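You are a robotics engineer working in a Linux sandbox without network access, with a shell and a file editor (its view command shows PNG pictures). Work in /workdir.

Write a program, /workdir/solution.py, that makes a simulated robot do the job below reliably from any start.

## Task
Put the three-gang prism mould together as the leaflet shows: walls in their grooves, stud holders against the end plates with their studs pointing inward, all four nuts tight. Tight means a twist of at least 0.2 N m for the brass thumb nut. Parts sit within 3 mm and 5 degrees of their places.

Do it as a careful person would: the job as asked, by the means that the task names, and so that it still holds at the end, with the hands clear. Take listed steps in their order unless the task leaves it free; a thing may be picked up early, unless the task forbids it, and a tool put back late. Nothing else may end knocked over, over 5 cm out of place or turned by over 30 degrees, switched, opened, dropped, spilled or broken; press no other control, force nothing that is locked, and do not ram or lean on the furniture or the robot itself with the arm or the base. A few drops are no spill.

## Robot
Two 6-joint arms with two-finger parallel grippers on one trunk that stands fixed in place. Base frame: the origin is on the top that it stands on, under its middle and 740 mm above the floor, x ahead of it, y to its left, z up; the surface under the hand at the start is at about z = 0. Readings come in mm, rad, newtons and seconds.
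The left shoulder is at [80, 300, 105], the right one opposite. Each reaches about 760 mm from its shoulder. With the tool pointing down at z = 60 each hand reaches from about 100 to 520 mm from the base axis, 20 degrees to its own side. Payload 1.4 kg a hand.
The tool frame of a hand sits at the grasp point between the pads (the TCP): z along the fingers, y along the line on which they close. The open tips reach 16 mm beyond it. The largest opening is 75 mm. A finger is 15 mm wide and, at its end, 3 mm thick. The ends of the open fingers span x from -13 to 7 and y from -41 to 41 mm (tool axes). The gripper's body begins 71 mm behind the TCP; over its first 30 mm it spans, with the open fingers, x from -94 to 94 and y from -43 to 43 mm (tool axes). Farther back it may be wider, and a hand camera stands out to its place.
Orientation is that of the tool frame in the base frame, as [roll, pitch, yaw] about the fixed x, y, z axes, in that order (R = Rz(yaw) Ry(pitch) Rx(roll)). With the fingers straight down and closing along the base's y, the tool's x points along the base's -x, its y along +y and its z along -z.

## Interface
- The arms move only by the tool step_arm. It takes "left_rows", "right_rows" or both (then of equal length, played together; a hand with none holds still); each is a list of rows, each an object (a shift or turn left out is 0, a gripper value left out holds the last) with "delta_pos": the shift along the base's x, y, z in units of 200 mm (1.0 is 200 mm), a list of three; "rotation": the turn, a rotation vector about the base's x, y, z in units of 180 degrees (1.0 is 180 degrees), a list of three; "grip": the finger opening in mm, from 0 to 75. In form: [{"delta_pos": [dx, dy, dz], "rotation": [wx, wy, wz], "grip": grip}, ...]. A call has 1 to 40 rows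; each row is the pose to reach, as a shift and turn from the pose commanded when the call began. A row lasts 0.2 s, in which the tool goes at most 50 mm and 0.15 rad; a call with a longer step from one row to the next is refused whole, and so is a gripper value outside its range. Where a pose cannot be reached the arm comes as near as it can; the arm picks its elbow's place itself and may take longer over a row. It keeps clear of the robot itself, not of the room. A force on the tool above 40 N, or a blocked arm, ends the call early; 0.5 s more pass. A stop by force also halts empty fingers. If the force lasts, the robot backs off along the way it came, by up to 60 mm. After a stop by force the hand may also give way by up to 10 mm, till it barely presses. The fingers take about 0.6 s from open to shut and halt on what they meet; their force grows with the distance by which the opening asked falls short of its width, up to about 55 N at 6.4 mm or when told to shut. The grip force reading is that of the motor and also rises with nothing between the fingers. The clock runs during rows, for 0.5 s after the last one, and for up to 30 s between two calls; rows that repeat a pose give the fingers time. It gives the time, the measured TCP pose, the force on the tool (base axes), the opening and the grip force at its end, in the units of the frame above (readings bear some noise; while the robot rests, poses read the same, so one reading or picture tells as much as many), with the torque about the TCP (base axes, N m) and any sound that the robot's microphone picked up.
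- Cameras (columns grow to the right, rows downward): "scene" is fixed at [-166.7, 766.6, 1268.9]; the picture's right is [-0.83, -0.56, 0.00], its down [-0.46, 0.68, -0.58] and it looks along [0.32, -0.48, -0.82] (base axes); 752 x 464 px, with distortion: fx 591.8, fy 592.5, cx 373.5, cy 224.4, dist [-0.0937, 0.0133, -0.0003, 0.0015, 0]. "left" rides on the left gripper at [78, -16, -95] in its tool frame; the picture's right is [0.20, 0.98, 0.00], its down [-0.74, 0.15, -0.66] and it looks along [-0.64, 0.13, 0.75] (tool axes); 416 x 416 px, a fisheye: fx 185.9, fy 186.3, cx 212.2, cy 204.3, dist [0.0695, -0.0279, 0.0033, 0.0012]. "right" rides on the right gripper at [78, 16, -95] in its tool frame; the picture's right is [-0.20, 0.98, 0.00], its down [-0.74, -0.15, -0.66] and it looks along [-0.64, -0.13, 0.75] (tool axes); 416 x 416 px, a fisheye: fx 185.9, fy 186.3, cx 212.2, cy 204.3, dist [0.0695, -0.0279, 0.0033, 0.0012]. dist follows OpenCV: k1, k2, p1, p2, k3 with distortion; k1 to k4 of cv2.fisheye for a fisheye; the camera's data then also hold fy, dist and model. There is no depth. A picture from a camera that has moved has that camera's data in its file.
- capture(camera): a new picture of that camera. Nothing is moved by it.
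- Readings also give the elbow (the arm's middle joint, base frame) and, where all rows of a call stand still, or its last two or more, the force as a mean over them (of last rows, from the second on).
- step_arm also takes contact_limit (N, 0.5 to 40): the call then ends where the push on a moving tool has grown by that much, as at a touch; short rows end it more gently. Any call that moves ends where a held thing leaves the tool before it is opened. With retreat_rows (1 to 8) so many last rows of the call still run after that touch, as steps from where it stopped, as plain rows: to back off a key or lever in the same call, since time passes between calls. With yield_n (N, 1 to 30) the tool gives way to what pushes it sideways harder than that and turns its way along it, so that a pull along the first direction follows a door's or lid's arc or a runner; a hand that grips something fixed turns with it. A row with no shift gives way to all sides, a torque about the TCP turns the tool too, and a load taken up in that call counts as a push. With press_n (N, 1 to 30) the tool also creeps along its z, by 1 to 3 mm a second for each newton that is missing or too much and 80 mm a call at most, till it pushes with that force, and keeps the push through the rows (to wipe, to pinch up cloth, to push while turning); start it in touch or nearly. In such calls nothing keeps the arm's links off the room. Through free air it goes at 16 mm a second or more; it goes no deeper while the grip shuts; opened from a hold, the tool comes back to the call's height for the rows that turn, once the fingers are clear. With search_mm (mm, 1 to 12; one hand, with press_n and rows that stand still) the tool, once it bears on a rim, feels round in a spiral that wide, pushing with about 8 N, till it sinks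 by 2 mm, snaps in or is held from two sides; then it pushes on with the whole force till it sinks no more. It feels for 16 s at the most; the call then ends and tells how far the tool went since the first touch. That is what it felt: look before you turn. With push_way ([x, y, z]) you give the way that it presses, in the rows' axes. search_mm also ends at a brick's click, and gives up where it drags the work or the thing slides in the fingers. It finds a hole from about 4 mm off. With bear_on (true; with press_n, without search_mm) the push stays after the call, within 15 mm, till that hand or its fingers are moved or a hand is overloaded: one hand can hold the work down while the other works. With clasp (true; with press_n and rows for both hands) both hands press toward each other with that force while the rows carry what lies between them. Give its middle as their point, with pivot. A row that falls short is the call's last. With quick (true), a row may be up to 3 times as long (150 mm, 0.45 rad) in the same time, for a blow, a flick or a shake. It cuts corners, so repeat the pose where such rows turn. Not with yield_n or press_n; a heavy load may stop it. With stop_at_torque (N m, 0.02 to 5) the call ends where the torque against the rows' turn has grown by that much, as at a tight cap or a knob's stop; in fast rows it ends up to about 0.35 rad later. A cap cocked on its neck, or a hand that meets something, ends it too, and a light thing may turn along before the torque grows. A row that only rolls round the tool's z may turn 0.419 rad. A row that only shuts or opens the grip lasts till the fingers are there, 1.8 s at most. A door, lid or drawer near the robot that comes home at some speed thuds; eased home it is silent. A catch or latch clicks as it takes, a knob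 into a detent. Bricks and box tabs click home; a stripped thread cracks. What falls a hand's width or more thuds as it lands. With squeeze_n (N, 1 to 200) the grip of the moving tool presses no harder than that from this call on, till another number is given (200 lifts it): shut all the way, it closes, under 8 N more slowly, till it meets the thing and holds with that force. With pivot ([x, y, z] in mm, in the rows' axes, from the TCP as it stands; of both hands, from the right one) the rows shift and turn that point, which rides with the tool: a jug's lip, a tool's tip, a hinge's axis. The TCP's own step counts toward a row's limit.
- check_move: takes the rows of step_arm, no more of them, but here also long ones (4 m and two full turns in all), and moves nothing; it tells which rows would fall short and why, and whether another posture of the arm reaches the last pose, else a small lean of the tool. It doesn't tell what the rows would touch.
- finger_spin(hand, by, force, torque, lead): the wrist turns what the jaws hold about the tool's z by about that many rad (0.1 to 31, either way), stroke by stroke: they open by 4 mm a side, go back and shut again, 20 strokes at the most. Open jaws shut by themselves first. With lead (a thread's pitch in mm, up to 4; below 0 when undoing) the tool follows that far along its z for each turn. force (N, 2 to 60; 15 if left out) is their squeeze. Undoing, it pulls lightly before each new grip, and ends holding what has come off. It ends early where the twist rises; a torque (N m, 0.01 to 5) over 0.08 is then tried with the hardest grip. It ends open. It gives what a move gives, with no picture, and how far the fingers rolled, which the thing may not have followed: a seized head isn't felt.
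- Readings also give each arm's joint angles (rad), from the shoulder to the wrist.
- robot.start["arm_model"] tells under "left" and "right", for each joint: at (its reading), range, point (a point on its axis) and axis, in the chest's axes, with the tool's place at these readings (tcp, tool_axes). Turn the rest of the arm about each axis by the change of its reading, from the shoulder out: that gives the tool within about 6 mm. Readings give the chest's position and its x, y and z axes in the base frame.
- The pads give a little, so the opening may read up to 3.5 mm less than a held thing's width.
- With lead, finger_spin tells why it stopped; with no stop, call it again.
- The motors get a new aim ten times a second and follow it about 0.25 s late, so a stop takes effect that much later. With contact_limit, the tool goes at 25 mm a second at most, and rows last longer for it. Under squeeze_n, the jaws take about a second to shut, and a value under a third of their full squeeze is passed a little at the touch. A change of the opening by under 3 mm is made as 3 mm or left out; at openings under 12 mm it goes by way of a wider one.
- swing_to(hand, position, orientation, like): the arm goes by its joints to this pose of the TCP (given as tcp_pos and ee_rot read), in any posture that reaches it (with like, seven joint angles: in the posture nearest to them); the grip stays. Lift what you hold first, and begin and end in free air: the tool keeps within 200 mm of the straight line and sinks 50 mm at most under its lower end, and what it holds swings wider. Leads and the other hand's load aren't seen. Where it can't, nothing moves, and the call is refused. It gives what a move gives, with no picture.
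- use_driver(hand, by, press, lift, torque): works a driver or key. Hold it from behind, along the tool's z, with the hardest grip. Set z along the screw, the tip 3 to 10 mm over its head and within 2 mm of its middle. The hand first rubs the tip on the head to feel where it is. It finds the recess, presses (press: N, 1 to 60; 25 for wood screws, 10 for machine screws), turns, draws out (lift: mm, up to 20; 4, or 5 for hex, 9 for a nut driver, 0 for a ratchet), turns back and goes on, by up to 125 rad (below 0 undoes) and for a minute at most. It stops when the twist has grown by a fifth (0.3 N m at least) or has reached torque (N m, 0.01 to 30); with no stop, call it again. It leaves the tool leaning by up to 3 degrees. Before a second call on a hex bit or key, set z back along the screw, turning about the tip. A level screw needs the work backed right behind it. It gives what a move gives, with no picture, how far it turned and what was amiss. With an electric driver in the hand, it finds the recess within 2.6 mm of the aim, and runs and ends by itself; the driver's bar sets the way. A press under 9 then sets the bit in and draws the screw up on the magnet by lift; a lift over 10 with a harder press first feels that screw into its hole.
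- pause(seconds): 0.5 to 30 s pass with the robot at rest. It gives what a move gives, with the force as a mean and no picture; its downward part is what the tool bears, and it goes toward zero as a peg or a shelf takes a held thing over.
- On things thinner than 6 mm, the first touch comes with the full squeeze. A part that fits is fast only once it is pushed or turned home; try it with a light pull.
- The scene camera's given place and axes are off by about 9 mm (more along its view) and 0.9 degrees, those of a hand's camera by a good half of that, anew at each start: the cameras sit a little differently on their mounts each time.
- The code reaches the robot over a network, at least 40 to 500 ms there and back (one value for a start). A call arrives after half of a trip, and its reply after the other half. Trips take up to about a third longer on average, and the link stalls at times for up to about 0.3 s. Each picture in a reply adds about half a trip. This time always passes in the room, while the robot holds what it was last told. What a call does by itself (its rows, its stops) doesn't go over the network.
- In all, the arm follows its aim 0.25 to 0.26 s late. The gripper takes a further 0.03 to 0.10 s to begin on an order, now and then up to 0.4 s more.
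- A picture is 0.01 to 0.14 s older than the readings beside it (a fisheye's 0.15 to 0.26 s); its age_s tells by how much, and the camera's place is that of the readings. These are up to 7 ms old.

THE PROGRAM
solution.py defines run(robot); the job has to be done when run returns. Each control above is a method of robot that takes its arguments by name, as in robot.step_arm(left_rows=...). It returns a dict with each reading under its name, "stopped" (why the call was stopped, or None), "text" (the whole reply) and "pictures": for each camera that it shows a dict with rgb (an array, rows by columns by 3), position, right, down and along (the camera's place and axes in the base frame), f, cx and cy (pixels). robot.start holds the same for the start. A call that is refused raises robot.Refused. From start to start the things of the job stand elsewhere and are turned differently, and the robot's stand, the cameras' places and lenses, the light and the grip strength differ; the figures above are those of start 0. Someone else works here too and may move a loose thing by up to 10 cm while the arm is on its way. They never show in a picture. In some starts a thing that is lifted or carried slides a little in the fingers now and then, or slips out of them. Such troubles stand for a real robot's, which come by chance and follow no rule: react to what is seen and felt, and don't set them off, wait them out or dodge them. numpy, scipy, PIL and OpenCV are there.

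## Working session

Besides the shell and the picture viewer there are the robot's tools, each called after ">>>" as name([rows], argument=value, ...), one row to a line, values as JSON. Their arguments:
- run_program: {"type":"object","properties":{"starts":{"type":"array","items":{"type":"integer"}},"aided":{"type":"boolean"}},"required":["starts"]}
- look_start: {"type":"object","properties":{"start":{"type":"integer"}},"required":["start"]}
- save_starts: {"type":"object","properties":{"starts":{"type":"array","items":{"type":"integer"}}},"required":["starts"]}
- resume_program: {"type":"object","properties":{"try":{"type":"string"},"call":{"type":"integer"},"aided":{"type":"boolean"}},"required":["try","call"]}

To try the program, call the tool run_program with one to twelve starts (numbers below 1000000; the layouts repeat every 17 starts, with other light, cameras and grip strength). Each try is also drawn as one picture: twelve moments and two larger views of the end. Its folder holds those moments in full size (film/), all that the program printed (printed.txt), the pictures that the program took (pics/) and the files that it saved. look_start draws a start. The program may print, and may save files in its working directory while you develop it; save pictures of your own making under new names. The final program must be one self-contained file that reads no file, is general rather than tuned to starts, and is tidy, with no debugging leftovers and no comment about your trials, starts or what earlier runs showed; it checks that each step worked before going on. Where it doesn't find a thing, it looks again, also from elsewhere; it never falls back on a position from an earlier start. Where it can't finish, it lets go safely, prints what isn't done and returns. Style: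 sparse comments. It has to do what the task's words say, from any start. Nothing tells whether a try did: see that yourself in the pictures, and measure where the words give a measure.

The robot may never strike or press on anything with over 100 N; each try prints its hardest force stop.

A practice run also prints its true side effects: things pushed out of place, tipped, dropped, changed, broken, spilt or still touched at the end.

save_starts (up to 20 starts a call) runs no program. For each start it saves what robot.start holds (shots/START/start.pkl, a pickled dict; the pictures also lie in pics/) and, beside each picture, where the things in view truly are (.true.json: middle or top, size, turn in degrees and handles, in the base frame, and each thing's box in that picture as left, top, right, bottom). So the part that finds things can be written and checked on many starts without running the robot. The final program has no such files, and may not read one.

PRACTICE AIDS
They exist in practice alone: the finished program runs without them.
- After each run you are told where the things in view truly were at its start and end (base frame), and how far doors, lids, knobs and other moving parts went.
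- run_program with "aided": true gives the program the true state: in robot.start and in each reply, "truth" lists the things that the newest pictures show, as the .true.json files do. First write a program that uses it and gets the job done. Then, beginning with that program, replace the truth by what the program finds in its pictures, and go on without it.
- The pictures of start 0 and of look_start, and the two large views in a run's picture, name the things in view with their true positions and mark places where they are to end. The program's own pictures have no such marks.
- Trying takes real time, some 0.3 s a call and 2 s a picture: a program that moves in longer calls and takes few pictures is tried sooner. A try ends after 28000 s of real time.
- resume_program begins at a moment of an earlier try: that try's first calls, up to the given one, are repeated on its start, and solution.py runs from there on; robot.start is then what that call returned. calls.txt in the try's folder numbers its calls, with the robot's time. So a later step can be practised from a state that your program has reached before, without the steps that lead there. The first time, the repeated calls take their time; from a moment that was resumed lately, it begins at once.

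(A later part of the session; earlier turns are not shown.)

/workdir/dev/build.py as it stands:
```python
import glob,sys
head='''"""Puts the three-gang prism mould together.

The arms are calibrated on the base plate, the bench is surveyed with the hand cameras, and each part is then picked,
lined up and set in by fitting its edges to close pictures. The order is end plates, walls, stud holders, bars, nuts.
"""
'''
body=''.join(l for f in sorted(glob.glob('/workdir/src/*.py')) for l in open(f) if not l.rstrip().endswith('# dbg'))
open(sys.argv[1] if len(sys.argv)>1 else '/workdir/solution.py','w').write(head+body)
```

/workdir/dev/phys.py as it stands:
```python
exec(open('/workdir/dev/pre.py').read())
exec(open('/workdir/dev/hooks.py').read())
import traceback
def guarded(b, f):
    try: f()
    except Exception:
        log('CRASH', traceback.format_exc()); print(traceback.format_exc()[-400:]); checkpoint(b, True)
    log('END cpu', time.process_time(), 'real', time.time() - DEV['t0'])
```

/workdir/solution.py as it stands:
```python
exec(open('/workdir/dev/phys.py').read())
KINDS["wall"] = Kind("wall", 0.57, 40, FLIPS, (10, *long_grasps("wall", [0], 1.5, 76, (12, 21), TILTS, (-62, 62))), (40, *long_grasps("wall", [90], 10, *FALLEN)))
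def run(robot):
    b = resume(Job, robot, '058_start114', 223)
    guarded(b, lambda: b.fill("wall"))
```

```bash
cd /workdir; cp tmp/final_056.py solution.py; grep -E "PLAN|TROUBLE|STOPPED|held|closed|RESULT|INSPECT" runs/060_start114/log.txt | cut -c1-150
```

```text
[223 0s] PLAN wall 24.66 left [380.3  207.05   0.  ] [ 0.1   0.   -0.99] [384.06 -25.86  10.  ] True [24.66 24.82]
[236 451s] closed 9.90 58.20
[238 453s] held [-0.01  0.34  0.93  0.01 -0.01  0.33] 0.88 54.50 at [-59.96  -0.    34.42]
[242 458s] held [-0.09  0.1   0.97  0.43 -0.02  0.17] 0.92 54.95 at [-59.97  -0.01  35.33]
[244 460s] held [ 0.3   0.03 -0.52  0.11  0.    0.04] 0.90 54.33 at [-60.06  -0.34  35.36]
[246 463s] held [ 1.14 -0.08 -0.96  0.03  0.95 -0.16] 0.87 54.91 at [-59.76  -0.42  34.85]
[248 465s] held [-0.01  0.12 -0.01 -0.11  0.02  0.05] 0.93 54.29 at [-58.33  -0.28  35.39]
[250 467s] held [ 0.81 -0.12 -1.03  0.02  0.37 -0.03] 0.94 54.84 at [-60.06  -0.2   35.37]
[252 469s] held [ 0.22  0.04 -0.44 -0.15 -0.03  0.03] 0.92 54.75 at [-59.03  -0.44  34.71]
[255 478s] held [-0.45 -0.46 -0.46 -0.07 -0.02 -0.26] 1.00 20.14 at [-59.86  -0.23  34.89]
[255 478s] RESULT wall [0.46 0.57 2.73] [0.06 0.6  0.07]
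[259 489s] held [ 0.67 -0.3   0.09 -0.05 -0.15 -0.19] 0.97 19.82 at [-60.52  -0.49  34.88]
[259 489s] RESULT wall [0.23 0.37 1.21] [0.11 0.14 0.06]
[262 492s] INSPECT wall [-0.33 -0.32  0.44] [ 0.1  -0.03 -0.13] 0.98 64.57
[262 492s] PLAN wall 24.59 left [494.28 268.62   0.  ] [ 0.  0. -1.] [334.06 -26.37  10.  ] True [24.59]
[272 502s] closed 9.90 57.60
[274 504s] held [-0.85  0.23 -1.07 -0.02  0.32  0.28] 0.94 49.61 at [-62.45  -0.    29.54]
[278 511s] held [-0.42  0.11 -1.91  0.22  0.39 -0.24] 0.86 49.73 at [-63.14  -0.07  28.82]
[280 513s] held [ 0.5  -0.07 -0.95  0.08 -0.05 -0.03] 0.81 49.81 at [-62.67   0.25  28.05]
[282 515s] held [ 0.49  0.04 -0.89 -0.07  0.04  0.01] 0.81 49.83 at [-62.19   0.17  27.05]
[285 524s] held [-0.94  0.03 -1.03 -0.02  0.14 -0.  ] 0.86 16.42 at [-62.15   0.31  27.21]
[285 524s] RESULT wall [-1.98 -1.18 -1.94] [ 0.38 -0.19  0.79]
[288 528s] INSPECT wall [-0.13  0.41 -0.24] [ 0.2  -0.03  0.07] 1.00 65.23
```

```bash
cd /workdir; python3 dev/build.py; python3 tmp/unused.py solution.py; awk 'length>140' solution.py | wc -l; diff tmp/final_056.py solution.py; cmp solution.py tmp/built.py; rm -rf tmp/src_061; cp -r src tmp/src_061
```

```text
attrs never read []
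defs never used ['__init__']
globals never used []
undefined []
0
945,946c945,947
<         """From 0 to 1, how near the arm is to full stretch, where it moves and feels least well."""
<         return ramp(q[..., 2] - self.chain.straight, 0.85, 0.4)
---
>         """How near the arm is to full stretch, where it moves and feels least well, and at last has no reach left to correct with."""
>         bent = q[..., 2] - self.chain.straight
>         return ramp(bent, 0.85, 0.4) + 3 * ramp(bent, 0.45, 0.25)
1184c1185
< STANDING = (76, (12, 21), TILTS, (0, -9, 9, -18, 18))
---
> STANDING = (76, (12, 21), TILTS)
1188c1189
<              (14, *long_grasps("end", [0], 1.5, *STANDING, (0, 180))),
---
>              (14, *long_grasps("end", [0], 1.5, *STANDING, (0, -9, 9, -18, 18), (0, 180))),
1191c1192
<               (10, *long_grasps("wall", [0], 1.5, *STANDING)),
---
>               (10, *long_grasps("wall", [0], 1.5, *STANDING, (0, -9, 9, -18, 18, -29, 29, -40, 40))),
2207a2209
>         fallen = [entry for entry in heres if kind == "nut" or twins(kind, entry[0].pose)[0, 2, 2] < 0.99]
2210c2212
<                 options += [self.relay(part, here, starts, rest, self.righting(kind, rest, stage)) for part, here, starts in heres[:2]
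---
>                 options += [self.relay(part, here, starts, rest, self.righting(kind, rest, stage)) for part, here, starts in fallen[:2]
solution.py tmp/built.py differ: byte 44848, line 945
```

```bash
cd /workdir; cp solution.py tmp/built.py; python3 -c "
import ast;ast.parse(open('solution.py').read())"; grep -c "dbg\|log(" solution.py
```

```text
2
```

>>> run_program(starts=[131,148,165,130,128,171,139,124,125,126,127,129])

```text
start 131: the program ran to its end; ended at 1743 s after 810 calls; force stops 0; side effects: none; picture: runs/061_start131/film.png
truly, at the start (base frame, mm): studded base plate middle [399.0, -29.0, 34.0], turned -90.0 degrees; grooved end plate middle [263.0, 463.0, 20.0], turned 73.0 degrees; grooved end plate middle [248.0, 401.0, 20.0], turned 91.0 degrees; mould wall middle [221.0, 121.0, 20.0], turned -102.0 degrees; mould wall middle [297.0, 205.0, 20.0], turned -74.0 degrees; mould wall middle [376.0, 207.0, 20.0], turned -81.0 degrees; mould wall middle [491.0, 263.0, 20.0], turned 97.0 degrees; brass stud holder middle [306.0, -194.0, 24.0], turned -5.0 degrees; brass stud holder middle [304.0, -307.0, 28.0], turned -96.0 degrees; brass stud holder middle [297.0, -366.0, 28.0], turned -96.0 degrees; brass stud holder middle [423.0, -205.0, 20.0], turned 149.0 degrees; brass stud holder middle [377.0, -300.0, 28.0], turned 84.0 degrees; brass stud holder middle [415.0, -363.0, 24.0], turned 87.0 degrees; blue clamp bar middle [258.0, -534.0, 5.0], turned -125.0 degrees; blue clamp bar middle [224.0, -288.0, 5.0], turned -176.0 degrees; brass thumb nut middle [77.0, 23.0, 8.0], turned 45.0 degrees
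truly, at the end (base frame, mm): studded base plate middle [399.0, -29.0, 34.0], turned -90.0 degrees; grooved end plate middle [400.0, 65.0, 30.0], turned 90.0 degrees; grooved end plate middle [399.0, -124.0, 30.0], turned -90.0 degrees; mould wall middle [475.0, -30.0, 30.0], turned -90.0 degrees; mould wall middle [424.0, -29.0, 30.0], turned -90.0 degrees; mould wall middle [375.0, -29.0, 30.0], turned -90.0 degrees; mould wall middle [324.0, -29.0, 30.0], turned 90.0 degrees; brass stud holder middle [399.0, -105.0, 30.0], turned 90.0 degrees; brass stud holder middle [400.0, 46.0, 30.0], turned -90.0 degrees; brass stud holder middle [349.0, 47.0, 30.0], turned -90.0 degrees; brass stud holder middle [469.0, -268.0, 12.0], turned -175.0 degrees; brass stud holder middle [450.0, 46.0, 30.0], turned -91.0 degrees; brass stud holder middle [449.0, -105.0, 30.0], turned 90.0 degrees; blue clamp bar middle [258.0, -534.0, 5.0], turned -125.0 degrees; blue clamp bar middle [224.0, -288.0, 5.0], turned -176.0 degrees; brass thumb nut middle [77.0, 23.0, 8.0], turned 45.0 degrees
The mould is not finished: there is no stud holder in sight that can be brought to its place.
Not in place: 1 x stud holder
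Not in place: 2 x clamp bar
Not in place and tight: 4 x thumb nut

start 148: the program ran to its end; ended at 2404 s after 1196 calls; force stops 0; side effects: none; picture: runs/061_start148/film.png
truly, at the start (base frame, mm): studded base plate middle [399.0, -29.0, 34.0], turned -90.0 degrees; grooved end plate middle [263.0, 463.0, 20.0], turned 73.0 degrees; grooved end plate middle [248.0, 401.0, 20.0], turned 91.0 degrees; mould wall middle [221.0, 121.0, 20.0], turned -102.0 degrees; mould wall middle [297.0, 205.0, 20.0], turned -74.0 degrees; mould wall middle [376.0, 207.0, 20.0], turned -81.0 degrees; mould wall middle [491.0, 263.0, 20.0], turned 97.0 degrees; brass stud holder middle [306.0, -194.0, 24.0], turned -5.0 degrees; brass stud holder middle [304.0, -307.0, 28.0], turned -96.0 degrees; brass stud holder middle [297.0, -366.0, 28.0], turned -96.0 degrees; brass stud holder middle [423.0, -205.0, 20.0], turned 149.0 degrees; brass stud holder middle [377.0, -300.0, 28.0], turned 84.0 degrees; brass stud holder middle [415.0, -363.0, 24.0], turned 87.0 degrees; blue clamp bar middle [258.0, -534.0, 5.0], turned -125.0 degrees; blue clamp bar middle [224.0, -288.0, 5.0], turned -176.0 degrees; brass thumb nut middle [77.0, 23.0, 8.0], turned 45.0 degrees
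truly, at the end (base frame, mm): studded base plate middle [399.0, -29.0, 34.0], turned -90.0 degrees; grooved end plate middle [399.0, -124.0, 30.0], turned -91.0 degrees; grooved end plate middle [400.0, 65.0, 30.0], turned 90.0 degrees; mould wall middle [475.0, -30.0, 30.0], turned -90.0 degrees; mould wall middle [424.0, -29.0, 30.0], turned -91.0 degrees; mould wall middle [374.0, -29.0, 30.0], turned -90.0 degrees; mould wall middle [324.0, -29.0, 30.0], turned 90.0 degrees; brass stud holder middle [348.0, -105.0, 30.0], turned 89.0 degrees; brass stud holder middle [349.0, 47.0, 30.0], turned -90.0 degrees; brass stud holder middle [450.0, 47.0, 30.0], turned -90.0 degrees; brass stud holder middle [399.0, -105.0, 30.0], turned 89.0 degrees; brass stud holder middle [401.0, 47.0, 30.0], turned -90.0 degrees; brass stud holder middle [448.0, -106.0, 30.0], turned 90.0 degrees; blue clamp bar middle [400.0, 65.0, 55.0], turned 90.0 degrees; blue clamp bar middle [399.0, -124.0, 55.0], turned -90.0 degrees; brass thumb nut middle [448.0, -124.0, 68.0], turned -37.0 degrees
The mould is put together and its four nuts are tight.

start 165: the program ran to its end; ended at 2695 s after 1248 calls; force stops 0; side effects: none; picture: runs/061_start165/film.png
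truly, at the start (base frame, mm): studded base plate middle [399.0, -29.0, 34.0], turned -90.0 degrees; grooved end plate middle [263.0, 463.0, 20.0], turned 73.0 degrees; grooved end plate middle [248.0, 401.0, 20.0], turned 91.0 degrees; mould wall middle [221.0, 121.0, 20.0], turned -102.0 degrees; mould wall middle [297.0, 205.0, 20.0], turned -74.0 degrees; mould wall middle [376.0, 207.0, 20.0], turned -81.0 degrees; mould wall middle [491.0, 263.0, 20.0], turned 97.0 degrees; brass stud holder middle [306.0, -194.0, 24.0], turned -5.0 degrees; brass stud holder middle [304.0, -307.0, 28.0], turned -96.0 degrees; brass stud holder middle [297.0, -366.0, 28.0], turned -96.0 degrees; brass stud holder middle [423.0, -205.0, 20.0], turned 149.0 degrees; brass stud holder middle [377.0, -300.0, 28.0], turned 84.0 degrees; brass stud holder middle [415.0, -363.0, 24.0], turned 87.0 degrees; blue clamp bar middle [258.0, -534.0, 5.0], turned -125.0 degrees; blue clamp bar middle [224.0, -288.0, 5.0], turned -176.0 degrees; brass thumb nut middle [77.0, 23.0, 8.0], turned 45.0 degrees
truly, at the end (base frame, mm): studded base plate middle [399.0, -29.0, 34.0], turned -90.0 degrees; grooved end plate middle [399.0, -124.0, 30.0], turned -90.0 degrees; grooved end plate middle [400.0, 65.0, 30.0], turned 90.0 degrees; mould wall middle [474.0, -30.0, 30.0], turned -90.0 degrees; mould wall middle [424.0, -30.0, 30.0], turned -90.0 degrees; mould wall middle [374.0, -29.0, 30.0], turned -90.0 degrees; mould wall middle [324.0, -29.0, 30.0], turned 90.0 degrees; brass stud holder middle [349.0, -105.0, 30.0], turned 90.0 degrees; brass stud holder middle [349.0, 47.0, 30.0], turned -90.0 degrees; brass stud holder middle [450.0, 46.0, 30.0], turned -91.0 degrees; brass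 stud holder middle [399.0, -106.0, 30.0], turned 90.0 degrees; brass stud holder middle [400.0, 47.0, 30.0], turned -90.0 degrees; brass stud holder middle [449.0, -106.0, 30.0], turned 90.0 degrees; blue clamp bar middle [400.0, 66.0, 55.0], turned 90.0 degrees; blue clamp bar middle [398.0, -124.0, 55.0], turned -90.0 degrees; brass thumb nut middle [448.0, -124.0, 68.0], turned -63.0 degrees
The mould is put together and its four nuts are tight.

start 130: the program ran to its end; ended at 1982 s after 1087 calls; force stops 0; side effects: none; picture: runs/061_start130/film.png
truly, at the start (base frame, mm): studded base plate middle [399.0, -50.0, 34.0], turned -93.0 degrees; grooved end plate middle [155.0, 475.0, 20.0], turned 120.0 degrees; grooved end plate middle [344.0, 411.0, 20.0], turned 72.0 degrees; mould wall middle [247.0, 160.0, 20.0], turned -89.0 degrees; mould wall middle [304.0, 224.0, 20.0], turned -95.0 degrees; mould wall middle [356.0, 232.0, 20.0], turned 84.0 degrees; mould wall middle [405.0, 225.0, 20.0], turned -86.0 degrees; brass stud holder middle [269.0, -234.0, 28.0], turned -93.0 degrees; brass stud holder middle [266.0, -294.0, 28.0], turned -93.0 degrees; brass stud holder middle [263.0, -353.0, 28.0], turned -93.0 degrees; brass stud holder middle [342.0, -222.0, 28.0], turned 87.0 degrees; brass stud holder middle [339.0, -282.0, 28.0], turned 87.0 degrees; brass stud holder middle [336.0, -342.0, 28.0], turned 87.0 degrees; blue clamp bar middle [198.0, -532.0, 5.0], turned 170.0 degrees; blue clamp bar middle [468.0, -459.0, 5.0], turned 124.0 degrees; brass thumb nut middle [95.0, -10.0, 8.0], turned -70.0 degrees
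truly, at the end (base frame, mm): studded base plate middle [400.0, -50.0, 34.0], turned -93.0 degrees; grooved end plate middle [395.0, -145.0, 30.0], turned -93.0 degrees; grooved end plate middle [405.0, 44.0, 30.0], turned 87.0 degrees; mould wall middle [475.0, -54.0, 30.0], turned -93.0 degrees; mould wall middle [425.0, -52.0, 30.0], turned -93.0 degrees; mould wall middle [375.0, -49.0, 30.0], turned 87.0 degrees; mould wall middle [325.0, -46.0, 30.0], turned -93.0 degrees; brass stud holder middle [454.0, 23.0, 30.0], turned -93.0 degrees; brass stud holder middle [404.0, 26.0, 30.0], turned -93.0 degrees; brass stud holder middle [355.0, 29.0, 30.0], turned -93.0 degrees; brass stud holder middle [346.0, -123.0, 30.0], turned 87.0 degrees; brass stud holder middle [446.0, -129.0, 30.0], turned 87.0 degrees; brass stud holder middle [396.0, -126.0, 30.0], turned 87.0 degrees; blue clamp bar middle [405.0, 45.0, 55.0], turned -92.0 degrees; blue clamp bar middle [395.0, -145.0, 55.0], turned 87.0 degrees; brass thumb nut middle [445.0, -147.0, 68.0], turned -98.0 degrees
The mould is put together and its four nuts are tight.

start 128: the program ran to its end; ended at 2122 s after 1085 calls; force stops 0; side effects: none; picture: runs/061_start128/film.png
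truly, at the start (base frame, mm): studded base plate middle [328.0, -38.0, 34.0], turned -79.0 degrees; grooved end plate middle [164.0, 449.0, 20.0], turned -107.0 degrees; grooved end plate middle [356.0, 400.0, 20.0], turned 87.0 degrees; mould wall middle [146.0, 207.0, 20.0], turned -96.0 degrees; mould wall middle [229.0, 221.0, 20.0], turned -88.0 degrees; mould wall middle [338.0, 258.0, 20.0], turned -58.0 degrees; mould wall middle [445.0, 238.0, 20.0], turned -93.0 degrees; brass stud holder middle [246.0, -250.0, 28.0], turned -84.0 degrees; brass stud holder middle [252.0, -310.0, 28.0], turned -84.0 degrees; brass stud holder middle [258.0, -370.0, 28.0], turned -84.0 degrees; brass stud holder middle [316.0, -228.0, 28.0], turned 96.0 degrees; brass stud holder middle [322.0, -288.0, 28.0], turned 96.0 degrees; brass stud holder middle [328.0, -348.0, 28.0], turned 96.0 degrees; blue clamp bar middle [465.0, -439.0, 5.0], turned 112.0 degrees; blue clamp bar middle [264.0, -490.0, 5.0], turned 106.0 degrees; brass thumb nut middle [38.0, 138.0, 8.0], turned -66.0 degrees
truly, at the end (base frame, mm): studded base plate middle [328.0, -38.0, 34.0], turned -79.0 degrees; grooved end plate middle [345.0, -131.0, 30.0], turned -80.0 degrees; grooved end plate middle [311.0, 55.0, 30.0], turned 101.0 degrees; mould wall middle [254.0, -52.0, 30.0], turned 100.0 degrees; mould wall middle [353.0, -34.0, 30.0], turned -80.0 degrees; mould wall middle [402.0, -25.0, 30.0], turned -80.0 degrees; mould wall middle [303.0, -43.0, 30.0], turned -80.0 degrees; brass stud holder middle [292.0, -122.0, 30.0], turned 100.0 degrees; brass stud holder middle [264.0, 27.0, 30.0], turned -80.0 degrees; brass stud holder middle [314.0, 36.0, 30.0], turned -79.0 degrees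; brass stud holder middle [391.0, -104.0, 30.0], turned 100.0 degrees; brass stud holder middle [341.0, -113.0, 30.0], turned 100.0 degrees; blue clamp bar middle [346.0, -132.0, 55.0], turned 101.0 degrees; blue clamp bar middle [311.0, 55.0, 55.0], turned 101.0 degrees; brass thumb nut middle [261.0, 46.0, 68.0], turned 85.0 degrees; brass thumb nut middle [394.0, -122.0, 68.0], turned -48.0 degrees
The mould is put together and its four nuts are tight.

start 171: the program ran to its end; ended at 2576 s after 1279 calls; force stops 0; side effects: none; picture: runs/061_start171/film.png
truly, at the start (base frame, mm): studded base plate middle [401.0, 137.0, 34.0], turned -139.0 degrees; grooved end plate middle [713.0, 519.0, 20.0], turned 61.0 degrees; grooved end plate middle [693.0, 444.0, 20.0], turned 49.0 degrees; mould wall middle [492.0, 458.0, 20.0], turned -155.0 degrees; mould wall middle [546.0, 399.0, 20.0], turned -136.0 degrees; mould wall middle [567.0, 313.0, 20.0], turned -132.0 degrees; mould wall middle [715.0, 258.0, 20.0], turned 168.0 degrees; brass stud holder middle [137.0, 232.0, 20.0], turned 159.0 degrees; brass stud holder middle [149.0, 12.0, 28.0], turned -139.0 degrees; brass stud holder middle [104.0, -28.0, 28.0], turned -139.0 degrees; brass stud holder middle [253.0, 6.0, 28.0], turned 41.0 degrees; brass stud holder middle [207.0, -33.0, 28.0], turned 41.0 degrees; brass stud holder middle [162.0, -72.0, 28.0], turned 41.0 degrees; blue clamp bar middle [189.0, -180.0, 5.0], turned 141.0 degrees; blue clamp bar middle [-41.0, -87.0, 5.0], turned 45.0 degrees; brass thumb nut middle [345.0, 411.0, 8.0], turned 59.0 degrees
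truly, at the end (base frame, mm): studded base plate middle [401.0, 137.0, 34.0], turned -139.0 degrees; grooved end plate middle [328.0, 75.0, 30.0], turned -140.0 degrees; mould wall middle [450.0, 80.0, 30.0], turned -140.0 degrees; mould wall middle [417.0, 118.0, 30.0], turned -140.0 degrees; mould wall middle [385.0, 156.0, 30.0], turned -140.0 degrees; mould wall middle [352.0, 194.0, 30.0], turned -140.0 degrees; brass stud holder middle [310.0, 126.0, 30.0], turned 40.0 degrees; brass stud holder middle [491.0, 148.0, 30.0], turned -140.0 degrees; brass stud holder middle [343.0, 87.0, 30.0], turned 41.0 degrees; brass stud holder middle [459.0, 186.0, 30.0], turned -139.0 degrees; brass stud holder middle [426.0, 224.0, 30.0], turned -139.0 degrees; brass stud holder middle [376.0, 49.0, 30.0], turned 41.0 degrees; blue clamp bar middle [473.0, 198.0, 55.0], turned -138.0 degrees; blue clamp bar middle [328.0, 75.0, 55.0], turned 41.0 degrees; brass thumb nut middle [505.0, 161.0, 68.0], turned 50.0 degrees; brass thumb nut middle [361.0, 37.0, 68.0], turned -120.0 degrees
The mould is put together and its four nuts are tight.

start 139: the program ran to its end; ended at 2637 s after 1259 calls; force stops 0; side effects: none; picture: runs/061_start139/film.png
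truly, at the start (base frame, mm): studded base plate middle [385.0, -78.0, 34.0], turned -84.0 degrees; grooved end plate middle [397.0, 420.0, 20.0], turned 52.0 degrees; grooved end plate middle [231.0, 317.0, 20.0], turned 84.0 degrees; mould wall middle [217.0, 189.0, 20.0], turned -82.0 degrees; mould wall middle [288.0, 167.0, 20.0], turned -108.0 degrees; mould wall middle [361.0, 164.0, 20.0], turned -85.0 degrees; mould wall middle [531.0, 253.0, 20.0], turned -120.0 degrees; brass stud holder middle [304.0, -280.0, 28.0], turned -88.0 degrees; brass stud holder middle [306.0, -340.0, 28.0], turned -88.0 degrees; brass stud holder middle [307.0, -400.0, 28.0], turned -88.0 degrees; brass stud holder middle [376.0, -263.0, 28.0], turned 92.0 degrees; brass stud holder middle [377.0, -323.0, 28.0], turned 92.0 degrees; brass stud holder middle [435.0, -348.0, 12.0], turned 160.0 degrees; blue clamp bar middle [443.0, -501.0, 5.0], turned -92.0 degrees; blue clamp bar middle [182.0, -573.0, 5.0], turned 7.0 degrees; brass thumb nut middle [137.0, -57.0, 8.0], turned -148.0 degrees
truly, at the end (base frame, mm): studded base plate middle [386.0, -78.0, 34.0], turned -84.0 degrees; grooved end plate middle [376.0, 16.0, 30.0], turned 96.0 degrees; grooved end plate middle [396.0, -173.0, 30.0], turned -84.0 degrees; mould wall middle [461.0, -70.0, 30.0], turned -84.0 degrees; mould wall middle [411.0, -76.0, 30.0], turned -84.0 degrees; mould wall middle [361.0, -81.0, 30.0], turned -84.0 degrees; mould wall middle [311.0, -86.0, 30.0], turned 96.0 degrees; brass stud holder middle [328.0, -8.0, 30.0], turned -84.0 degrees; brass stud holder middle [444.0, -149.0, 30.0], turned 96.0 degrees; brass stud holder middle [394.0, -154.0, 30.0], turned 96.0 degrees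; brass stud holder middle [345.0, -159.0, 30.0], turned 96.0 degrees; blue clamp bar middle [397.0, -173.0, 55.0], turned -83.0 degrees; blue clamp bar middle [376.0, 16.0, 55.0], turned 97.0 degrees; brass thumb nut middle [425.0, 21.0, 68.0], turned -87.0 degrees; brass thumb nut middle [326.0, 11.0, 68.0], turned 153.0 degrees; brass thumb nut middle [346.0, -178.0, 68.0], turned -167.0 degrees
The mould is put together and its four nuts are tight.

start 124: the program ran to its end; ended at 2092 s after 985 calls; force stops 0; side effects: none; picture: runs/061_start124/film.png
truly, at the start (base frame, mm): studded base plate middle [366.0, -35.0, 34.0], turned -89.0 degrees; grooved end plate middle [298.0, 498.0, 20.0], turned 120.0 degrees; grooved end plate middle [415.0, 410.0, 20.0], turned 88.0 degrees; mould wall middle [187.0, 226.0, 20.0], turned -102.0 degrees; mould wall middle [297.0, 248.0, 20.0], turned -101.0 degrees; mould wall middle [370.0, 248.0, 20.0], turned -95.0 degrees; mould wall middle [466.0, 208.0, 20.0], turned -103.0 degrees; brass stud holder middle [311.0, -225.0, 28.0], turned -94.0 degrees; brass stud holder middle [307.0, -285.0, 28.0], turned -94.0 degrees; brass stud holder middle [303.0, -344.0, 28.0], turned -94.0 degrees; brass stud holder middle [384.0, -215.0, 28.0], turned 86.0 degrees; brass stud holder middle [380.0, -275.0, 28.0], turned 86.0 degrees; brass stud holder middle [410.0, -345.0, 20.0], turned 162.0 degrees; blue clamp bar middle [253.0, -431.0, 5.0], turned 96.0 degrees; blue clamp bar middle [275.0, -538.0, 5.0], turned -125.0 degrees; brass thumb nut middle [266.0, 122.0, 8.0], turned 89.0 degrees
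truly, at the end (base frame, mm): studded base plate middle [365.0, -35.0, 34.0], turned -89.0 degrees; grooved end plate middle [363.0, 60.0, 30.0], turned 91.0 degrees; grooved end plate middle [367.0, -130.0, 30.0], turned -89.0 degrees; mould wall middle [290.0, -37.0, 30.0], turned -89.0 degrees; mould wall middle [390.0, -35.0, 30.0], turned -89.0 degrees; mould wall middle [440.0, -34.0, 30.0], turned -89.0 degrees; mould wall middle [340.0, -36.0, 30.0], turned 91.0 degrees; brass stud holder middle [414.0, 42.0, 30.0], turned -89.0 degrees; brass stud holder middle [314.0, 40.0, 30.0], turned -88.0 degrees; brass stud holder middle [364.0, 41.0, 30.0], turned -89.0 degrees; brass stud holder middle [367.0, -112.0, 30.0], turned 91.0 degrees; brass stud holder middle [417.0, -111.0, 30.0], turned 91.0 degrees; brass stud holder middle [316.0, -112.0, 30.0], turned 91.0 degrees; blue clamp bar middle [368.0, -130.0, 55.0], turned 91.0 degrees; blue clamp bar middle [364.0, 60.0, 55.0], turned -88.0 degrees; brass thumb nut middle [313.0, 59.0, 68.0], turned -136.0 degrees
The mould is put together and its four nuts are tight.

start 125: the program ran to its end; ended at 2195 s after 1085 calls; force stops 0; side effects: none; picture: runs/061_start125/film.png
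truly, at the start (base frame, mm): studded base plate middle [386.0, -104.0, 34.0], turned -93.0 degrees; grooved end plate middle [445.0, 369.0, 20.0], turned -120.0 degrees; grooved end plate middle [240.0, 296.0, 20.0], turned 73.0 degrees; mould wall middle [224.0, 118.0, 20.0], turned 107.0 degrees; mould wall middle [314.0, 138.0, 20.0], turned -85.0 degrees; mould wall middle [354.0, 158.0, 20.0], turned -94.0 degrees; mould wall middle [527.0, 148.0, 20.0], turned 29.0 degrees; brass stud holder middle [325.0, -323.0, 28.0], turned -104.0 degrees; brass stud holder middle [310.0, -382.0, 28.0], turned -104.0 degrees; brass stud holder middle [295.0, -440.0, 28.0], turned -104.0 degrees; brass stud holder middle [398.0, -327.0, 28.0], turned 76.0 degrees; brass stud holder middle [383.0, -385.0, 28.0], turned 76.0 degrees; brass stud holder middle [368.0, -443.0, 28.0], turned 76.0 degrees; blue clamp bar middle [320.0, -557.0, 5.0], turned 105.0 degrees; blue clamp bar middle [337.0, -644.0, 5.0], turned 93.0 degrees; brass thumb nut middle [198.0, 0.0, 8.0], turned 5.0 degrees
truly, at the end (base frame, mm): studded base plate middle [386.0, -104.0, 34.0], turned -93.0 degrees; grooved end plate middle [391.0, -9.0, 30.0], turned 87.0 degrees; grooved end plate middle [382.0, -199.0, 30.0], turned -93.0 degrees; mould wall middle [461.0, -108.0, 30.0], turned 87.0 degrees; mould wall middle [411.0, -106.0, 30.0], turned 87.0 degrees; mould wall middle [361.0, -103.0, 30.0], turned 87.0 degrees; mould wall middle [311.0, -100.0, 30.0], turned -93.0 degrees; brass stud holder middle [390.0, -28.0, 30.0], turned -93.0 degrees; brass stud holder middle [440.0, -30.0, 30.0], turned -93.0 degrees; brass stud holder middle [340.0, -25.0, 30.0], turned -93.0 degrees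; brass stud holder middle [332.0, -178.0, 30.0], turned 87.0 degrees; blue clamp bar middle [391.0, -9.0, 55.0], turned 88.0 degrees; blue clamp bar middle [382.0, -199.0, 55.0], turned 87.0 degrees; brass thumb nut middle [440.0, -11.0, 68.0], turned -47.0 degrees; brass thumb nut middle [341.0, -6.0, 68.0], turned -153.0 degrees; brass thumb nut middle [331.0, -196.0, 68.0], turned 35.0 degrees
The mould is put together and its four nuts are tight.

start 126: the program ran to its end; ended at 2656 s after 1177 calls; force stops 0; side effects: none; picture: runs/061_start126/film.png
truly, at the start (base frame, mm): studded base plate middle [387.0, -43.0, 34.0], turned -96.0 degrees; grooved end plate middle [421.0, 497.0, 20.0], turned 110.0 degrees; grooved end plate middle [269.0, 420.0, 20.0], turned 87.0 degrees; mould wall middle [247.0, 289.0, 20.0], turned -95.0 degrees; mould wall middle [331.0, 253.0, 20.0], turned -91.0 degrees; mould wall middle [374.0, 249.0, 20.0], turned -86.0 degrees; mould wall middle [466.0, 271.0, 20.0], turned 101.0 degrees; brass stud holder middle [197.0, -184.0, 20.0], turned 104.0 degrees; brass stud holder middle [252.0, -339.0, 28.0], turned -87.0 degrees; brass stud holder middle [255.0, -399.0, 28.0], turned -87.0 degrees; brass stud holder middle [320.0, -261.0, 28.0], turned 93.0 degrees; brass stud holder middle [323.0, -321.0, 28.0], turned 93.0 degrees; brass stud holder middle [326.0, -381.0, 28.0], turned 93.0 degrees; blue clamp bar middle [434.0, -468.0, 5.0], turned -28.0 degrees; blue clamp bar middle [247.0, -518.0, 5.0], turned -65.0 degrees; brass thumb nut middle [216.0, 33.0, 8.0], turned -112.0 degrees
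truly, at the end (base frame, mm): studded base plate middle [387.0, -43.0, 34.0], turned -96.0 degrees; grooved end plate middle [376.0, -138.0, 30.0], turned -96.0 degrees; grooved end plate middle [397.0, 51.0, 30.0], turned 84.0 degrees; mould wall middle [362.0, -41.0, 30.0], turned 84.0 degrees; mould wall middle [461.0, -52.0, 30.0], turned -96.0 degrees; mould wall middle [412.0, -46.0, 30.0], turned -96.0 degrees; mould wall middle [312.0, -35.0, 30.0], turned 84.0 degrees; brass stud holder middle [328.0, -114.0, 30.0], turned 84.0 degrees; brass stud holder middle [345.0, 37.0, 30.0], turned -96.0 degrees; brass stud holder middle [445.0, 27.0, 30.0], turned -96.0 degrees; brass stud holder middle [396.0, 32.0, 30.0], turned -96.0 degrees; brass stud holder middle [428.0, -124.0, 30.0], turned 84.0 degrees; brass stud holder middle [379.0, -119.0, 30.0], turned 84.0 degrees; blue clamp bar middle [376.0, -138.0, 55.0], turned 84.0 degrees; blue clamp bar middle [397.0, 51.0, 55.0], turned -95.0 degrees; brass thumb nut middle [426.0, -143.0, 68.0], turned 125.0 degrees
The mould is put together and its four nuts are tight.

start 127: the program ran to its end; ended at 2377 s after 1149 calls; force stops 0; side effects: none; picture: runs/061_start127/film.png
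truly, at the start (base frame, mm): studded base plate middle [383.0, 91.0, 34.0], turned -93.0 degrees; grooved end plate middle [322.0, 568.0, 20.0], turned -109.0 degrees; grooved end plate middle [258.0, 482.0, 20.0], turned 71.0 degrees; mould wall middle [225.0, 271.0, 20.0], turned -106.0 degrees; mould wall middle [308.0, 332.0, 20.0], turned -91.0 degrees; mould wall middle [372.0, 332.0, 20.0], turned -75.0 degrees; mould wall middle [488.0, 482.0, 20.0], turned -48.0 degrees; brass stud holder middle [236.0, -183.0, 28.0], turned -83.0 degrees; brass stud holder middle [243.0, -243.0, 28.0], turned -83.0 degrees; brass stud holder middle [250.0, -302.0, 28.0], turned -83.0 degrees; brass stud holder middle [306.0, -160.0, 28.0], turned 97.0 degrees; brass stud holder middle [313.0, -219.0, 28.0], turned 97.0 degrees; brass stud holder middle [320.0, -279.0, 28.0], turned 97.0 degrees; blue clamp bar middle [326.0, -476.0, 5.0], turned 85.0 degrees; blue clamp bar middle [390.0, -381.0, 5.0], turned -89.0 degrees; brass thumb nut middle [163.0, 158.0, 8.0], turned 21.0 degrees
truly, at the end (base frame, mm): studded base plate middle [383.0, 91.0, 34.0], turned -93.0 degrees; grooved end plate middle [379.0, -3.0, 30.0], turned -93.0 degrees; grooved end plate middle [388.0, 186.0, 30.0], turned 87.0 degrees; mould wall middle [359.0, 93.0, 30.0], turned 87.0 degrees; mould wall middle [459.0, 87.0, 30.0], turned -93.0 degrees; mould wall middle [409.0, 90.0, 30.0], turned 87.0 degrees; mould wall middle [308.0, 95.0, 30.0], turned 87.0 degrees; brass stud holder middle [431.0, 13.0, 30.0], turned 87.0 degrees; brass stud holder middle [330.0, 18.0, 30.0], turned 87.0 degrees; brass stud holder middle [380.0, 15.0, 30.0], turned 87.0 degrees; brass stud holder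 middle [337.0, 170.0, 30.0], turned -93.0 degrees; brass stud holder middle [387.0, 167.0, 30.0], turned -93.0 degrees; brass stud holder middle [437.0, 165.0, 30.0], turned -93.0 degrees; blue clamp bar middle [388.0, 186.0, 55.0], turned 87.0 degrees; blue clamp bar middle [379.0, -5.0, 55.0], turned -93.0 degrees; brass thumb nut middle [437.0, 184.0, 68.0], turned 101.0 degrees
The mould is put together and its four nuts are tight.

start 129: the program ran to its end; ended at 1895 s after 1013 calls; force stops 0; side effects: none; picture: runs/061_start129/film.png
truly, at the start (base frame, mm): studded base plate middle [354.0, -44.0, 34.0], turned -82.0 degrees; grooved end plate middle [215.0, 496.0, 20.0], turned -50.0 degrees; grooved end plate middle [357.0, 394.0, 20.0], turned 84.0 degrees; mould wall middle [261.0, 224.0, 20.0], turned -100.0 degrees; mould wall middle [304.0, 206.0, 20.0], turned -90.0 degrees; mould wall middle [335.0, 260.0, 20.0], turned -88.0 degrees; mould wall middle [454.0, 291.0, 20.0], turned -141.0 degrees; brass stud holder middle [267.0, -243.0, 28.0], turned -91.0 degrees; brass stud holder middle [266.0, -303.0, 28.0], turned -91.0 degrees; brass stud holder middle [266.0, -363.0, 28.0], turned -91.0 degrees; brass stud holder middle [339.0, -229.0, 28.0], turned 89.0 degrees; brass stud holder middle [339.0, -289.0, 28.0], turned 89.0 degrees; brass stud holder middle [477.0, -378.0, 20.0], turned -44.0 degrees; blue clamp bar middle [177.0, -440.0, 5.0], turned -89.0 degrees; blue clamp bar middle [367.0, -514.0, 5.0], turned 39.0 degrees; brass thumb nut middle [128.0, 48.0, 8.0], turned 168.0 degrees
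truly, at the end (base frame, mm): studded base plate middle [354.0, -43.0, 34.0], turned -82.0 degrees; grooved end plate middle [367.0, -137.0, 30.0], turned -82.0 degrees; grooved end plate middle [340.0, 50.0, 30.0], turned 98.0 degrees; mould wall middle [279.0, -54.0, 30.0], turned -82.0 degrees; mould wall middle [378.0, -40.0, 30.0], turned -82.0 degrees; mould wall middle [329.0, -47.0, 30.0], turned -82.0 degrees; mould wall middle [428.0, -33.0, 30.0], turned 98.0 degrees; brass stud holder middle [294.0, 24.0, 30.0], turned -82.0 degrees; brass stud holder middle [364.0, -119.0, 30.0], turned 98.0 degrees; brass stud holder middle [413.0, -112.0, 30.0], turned 98.0 degrees; brass stud holder middle [315.0, -126.0, 30.0], turned 98.0 degrees; blue clamp bar middle [367.0, -138.0, 55.0], turned -81.0 degrees; blue clamp bar middle [341.0, 50.0, 55.0], turned 99.0 degrees; brass thumb nut middle [389.0, 58.0, 68.0], turned -92.0 degrees; brass thumb nut middle [290.0, 43.0, 68.0], turned -7.0 degrees; brass thumb nut middle [417.0, -130.0, 68.0], turned -91.0 degrees
The mould is put together and its four nuts are tight.
```

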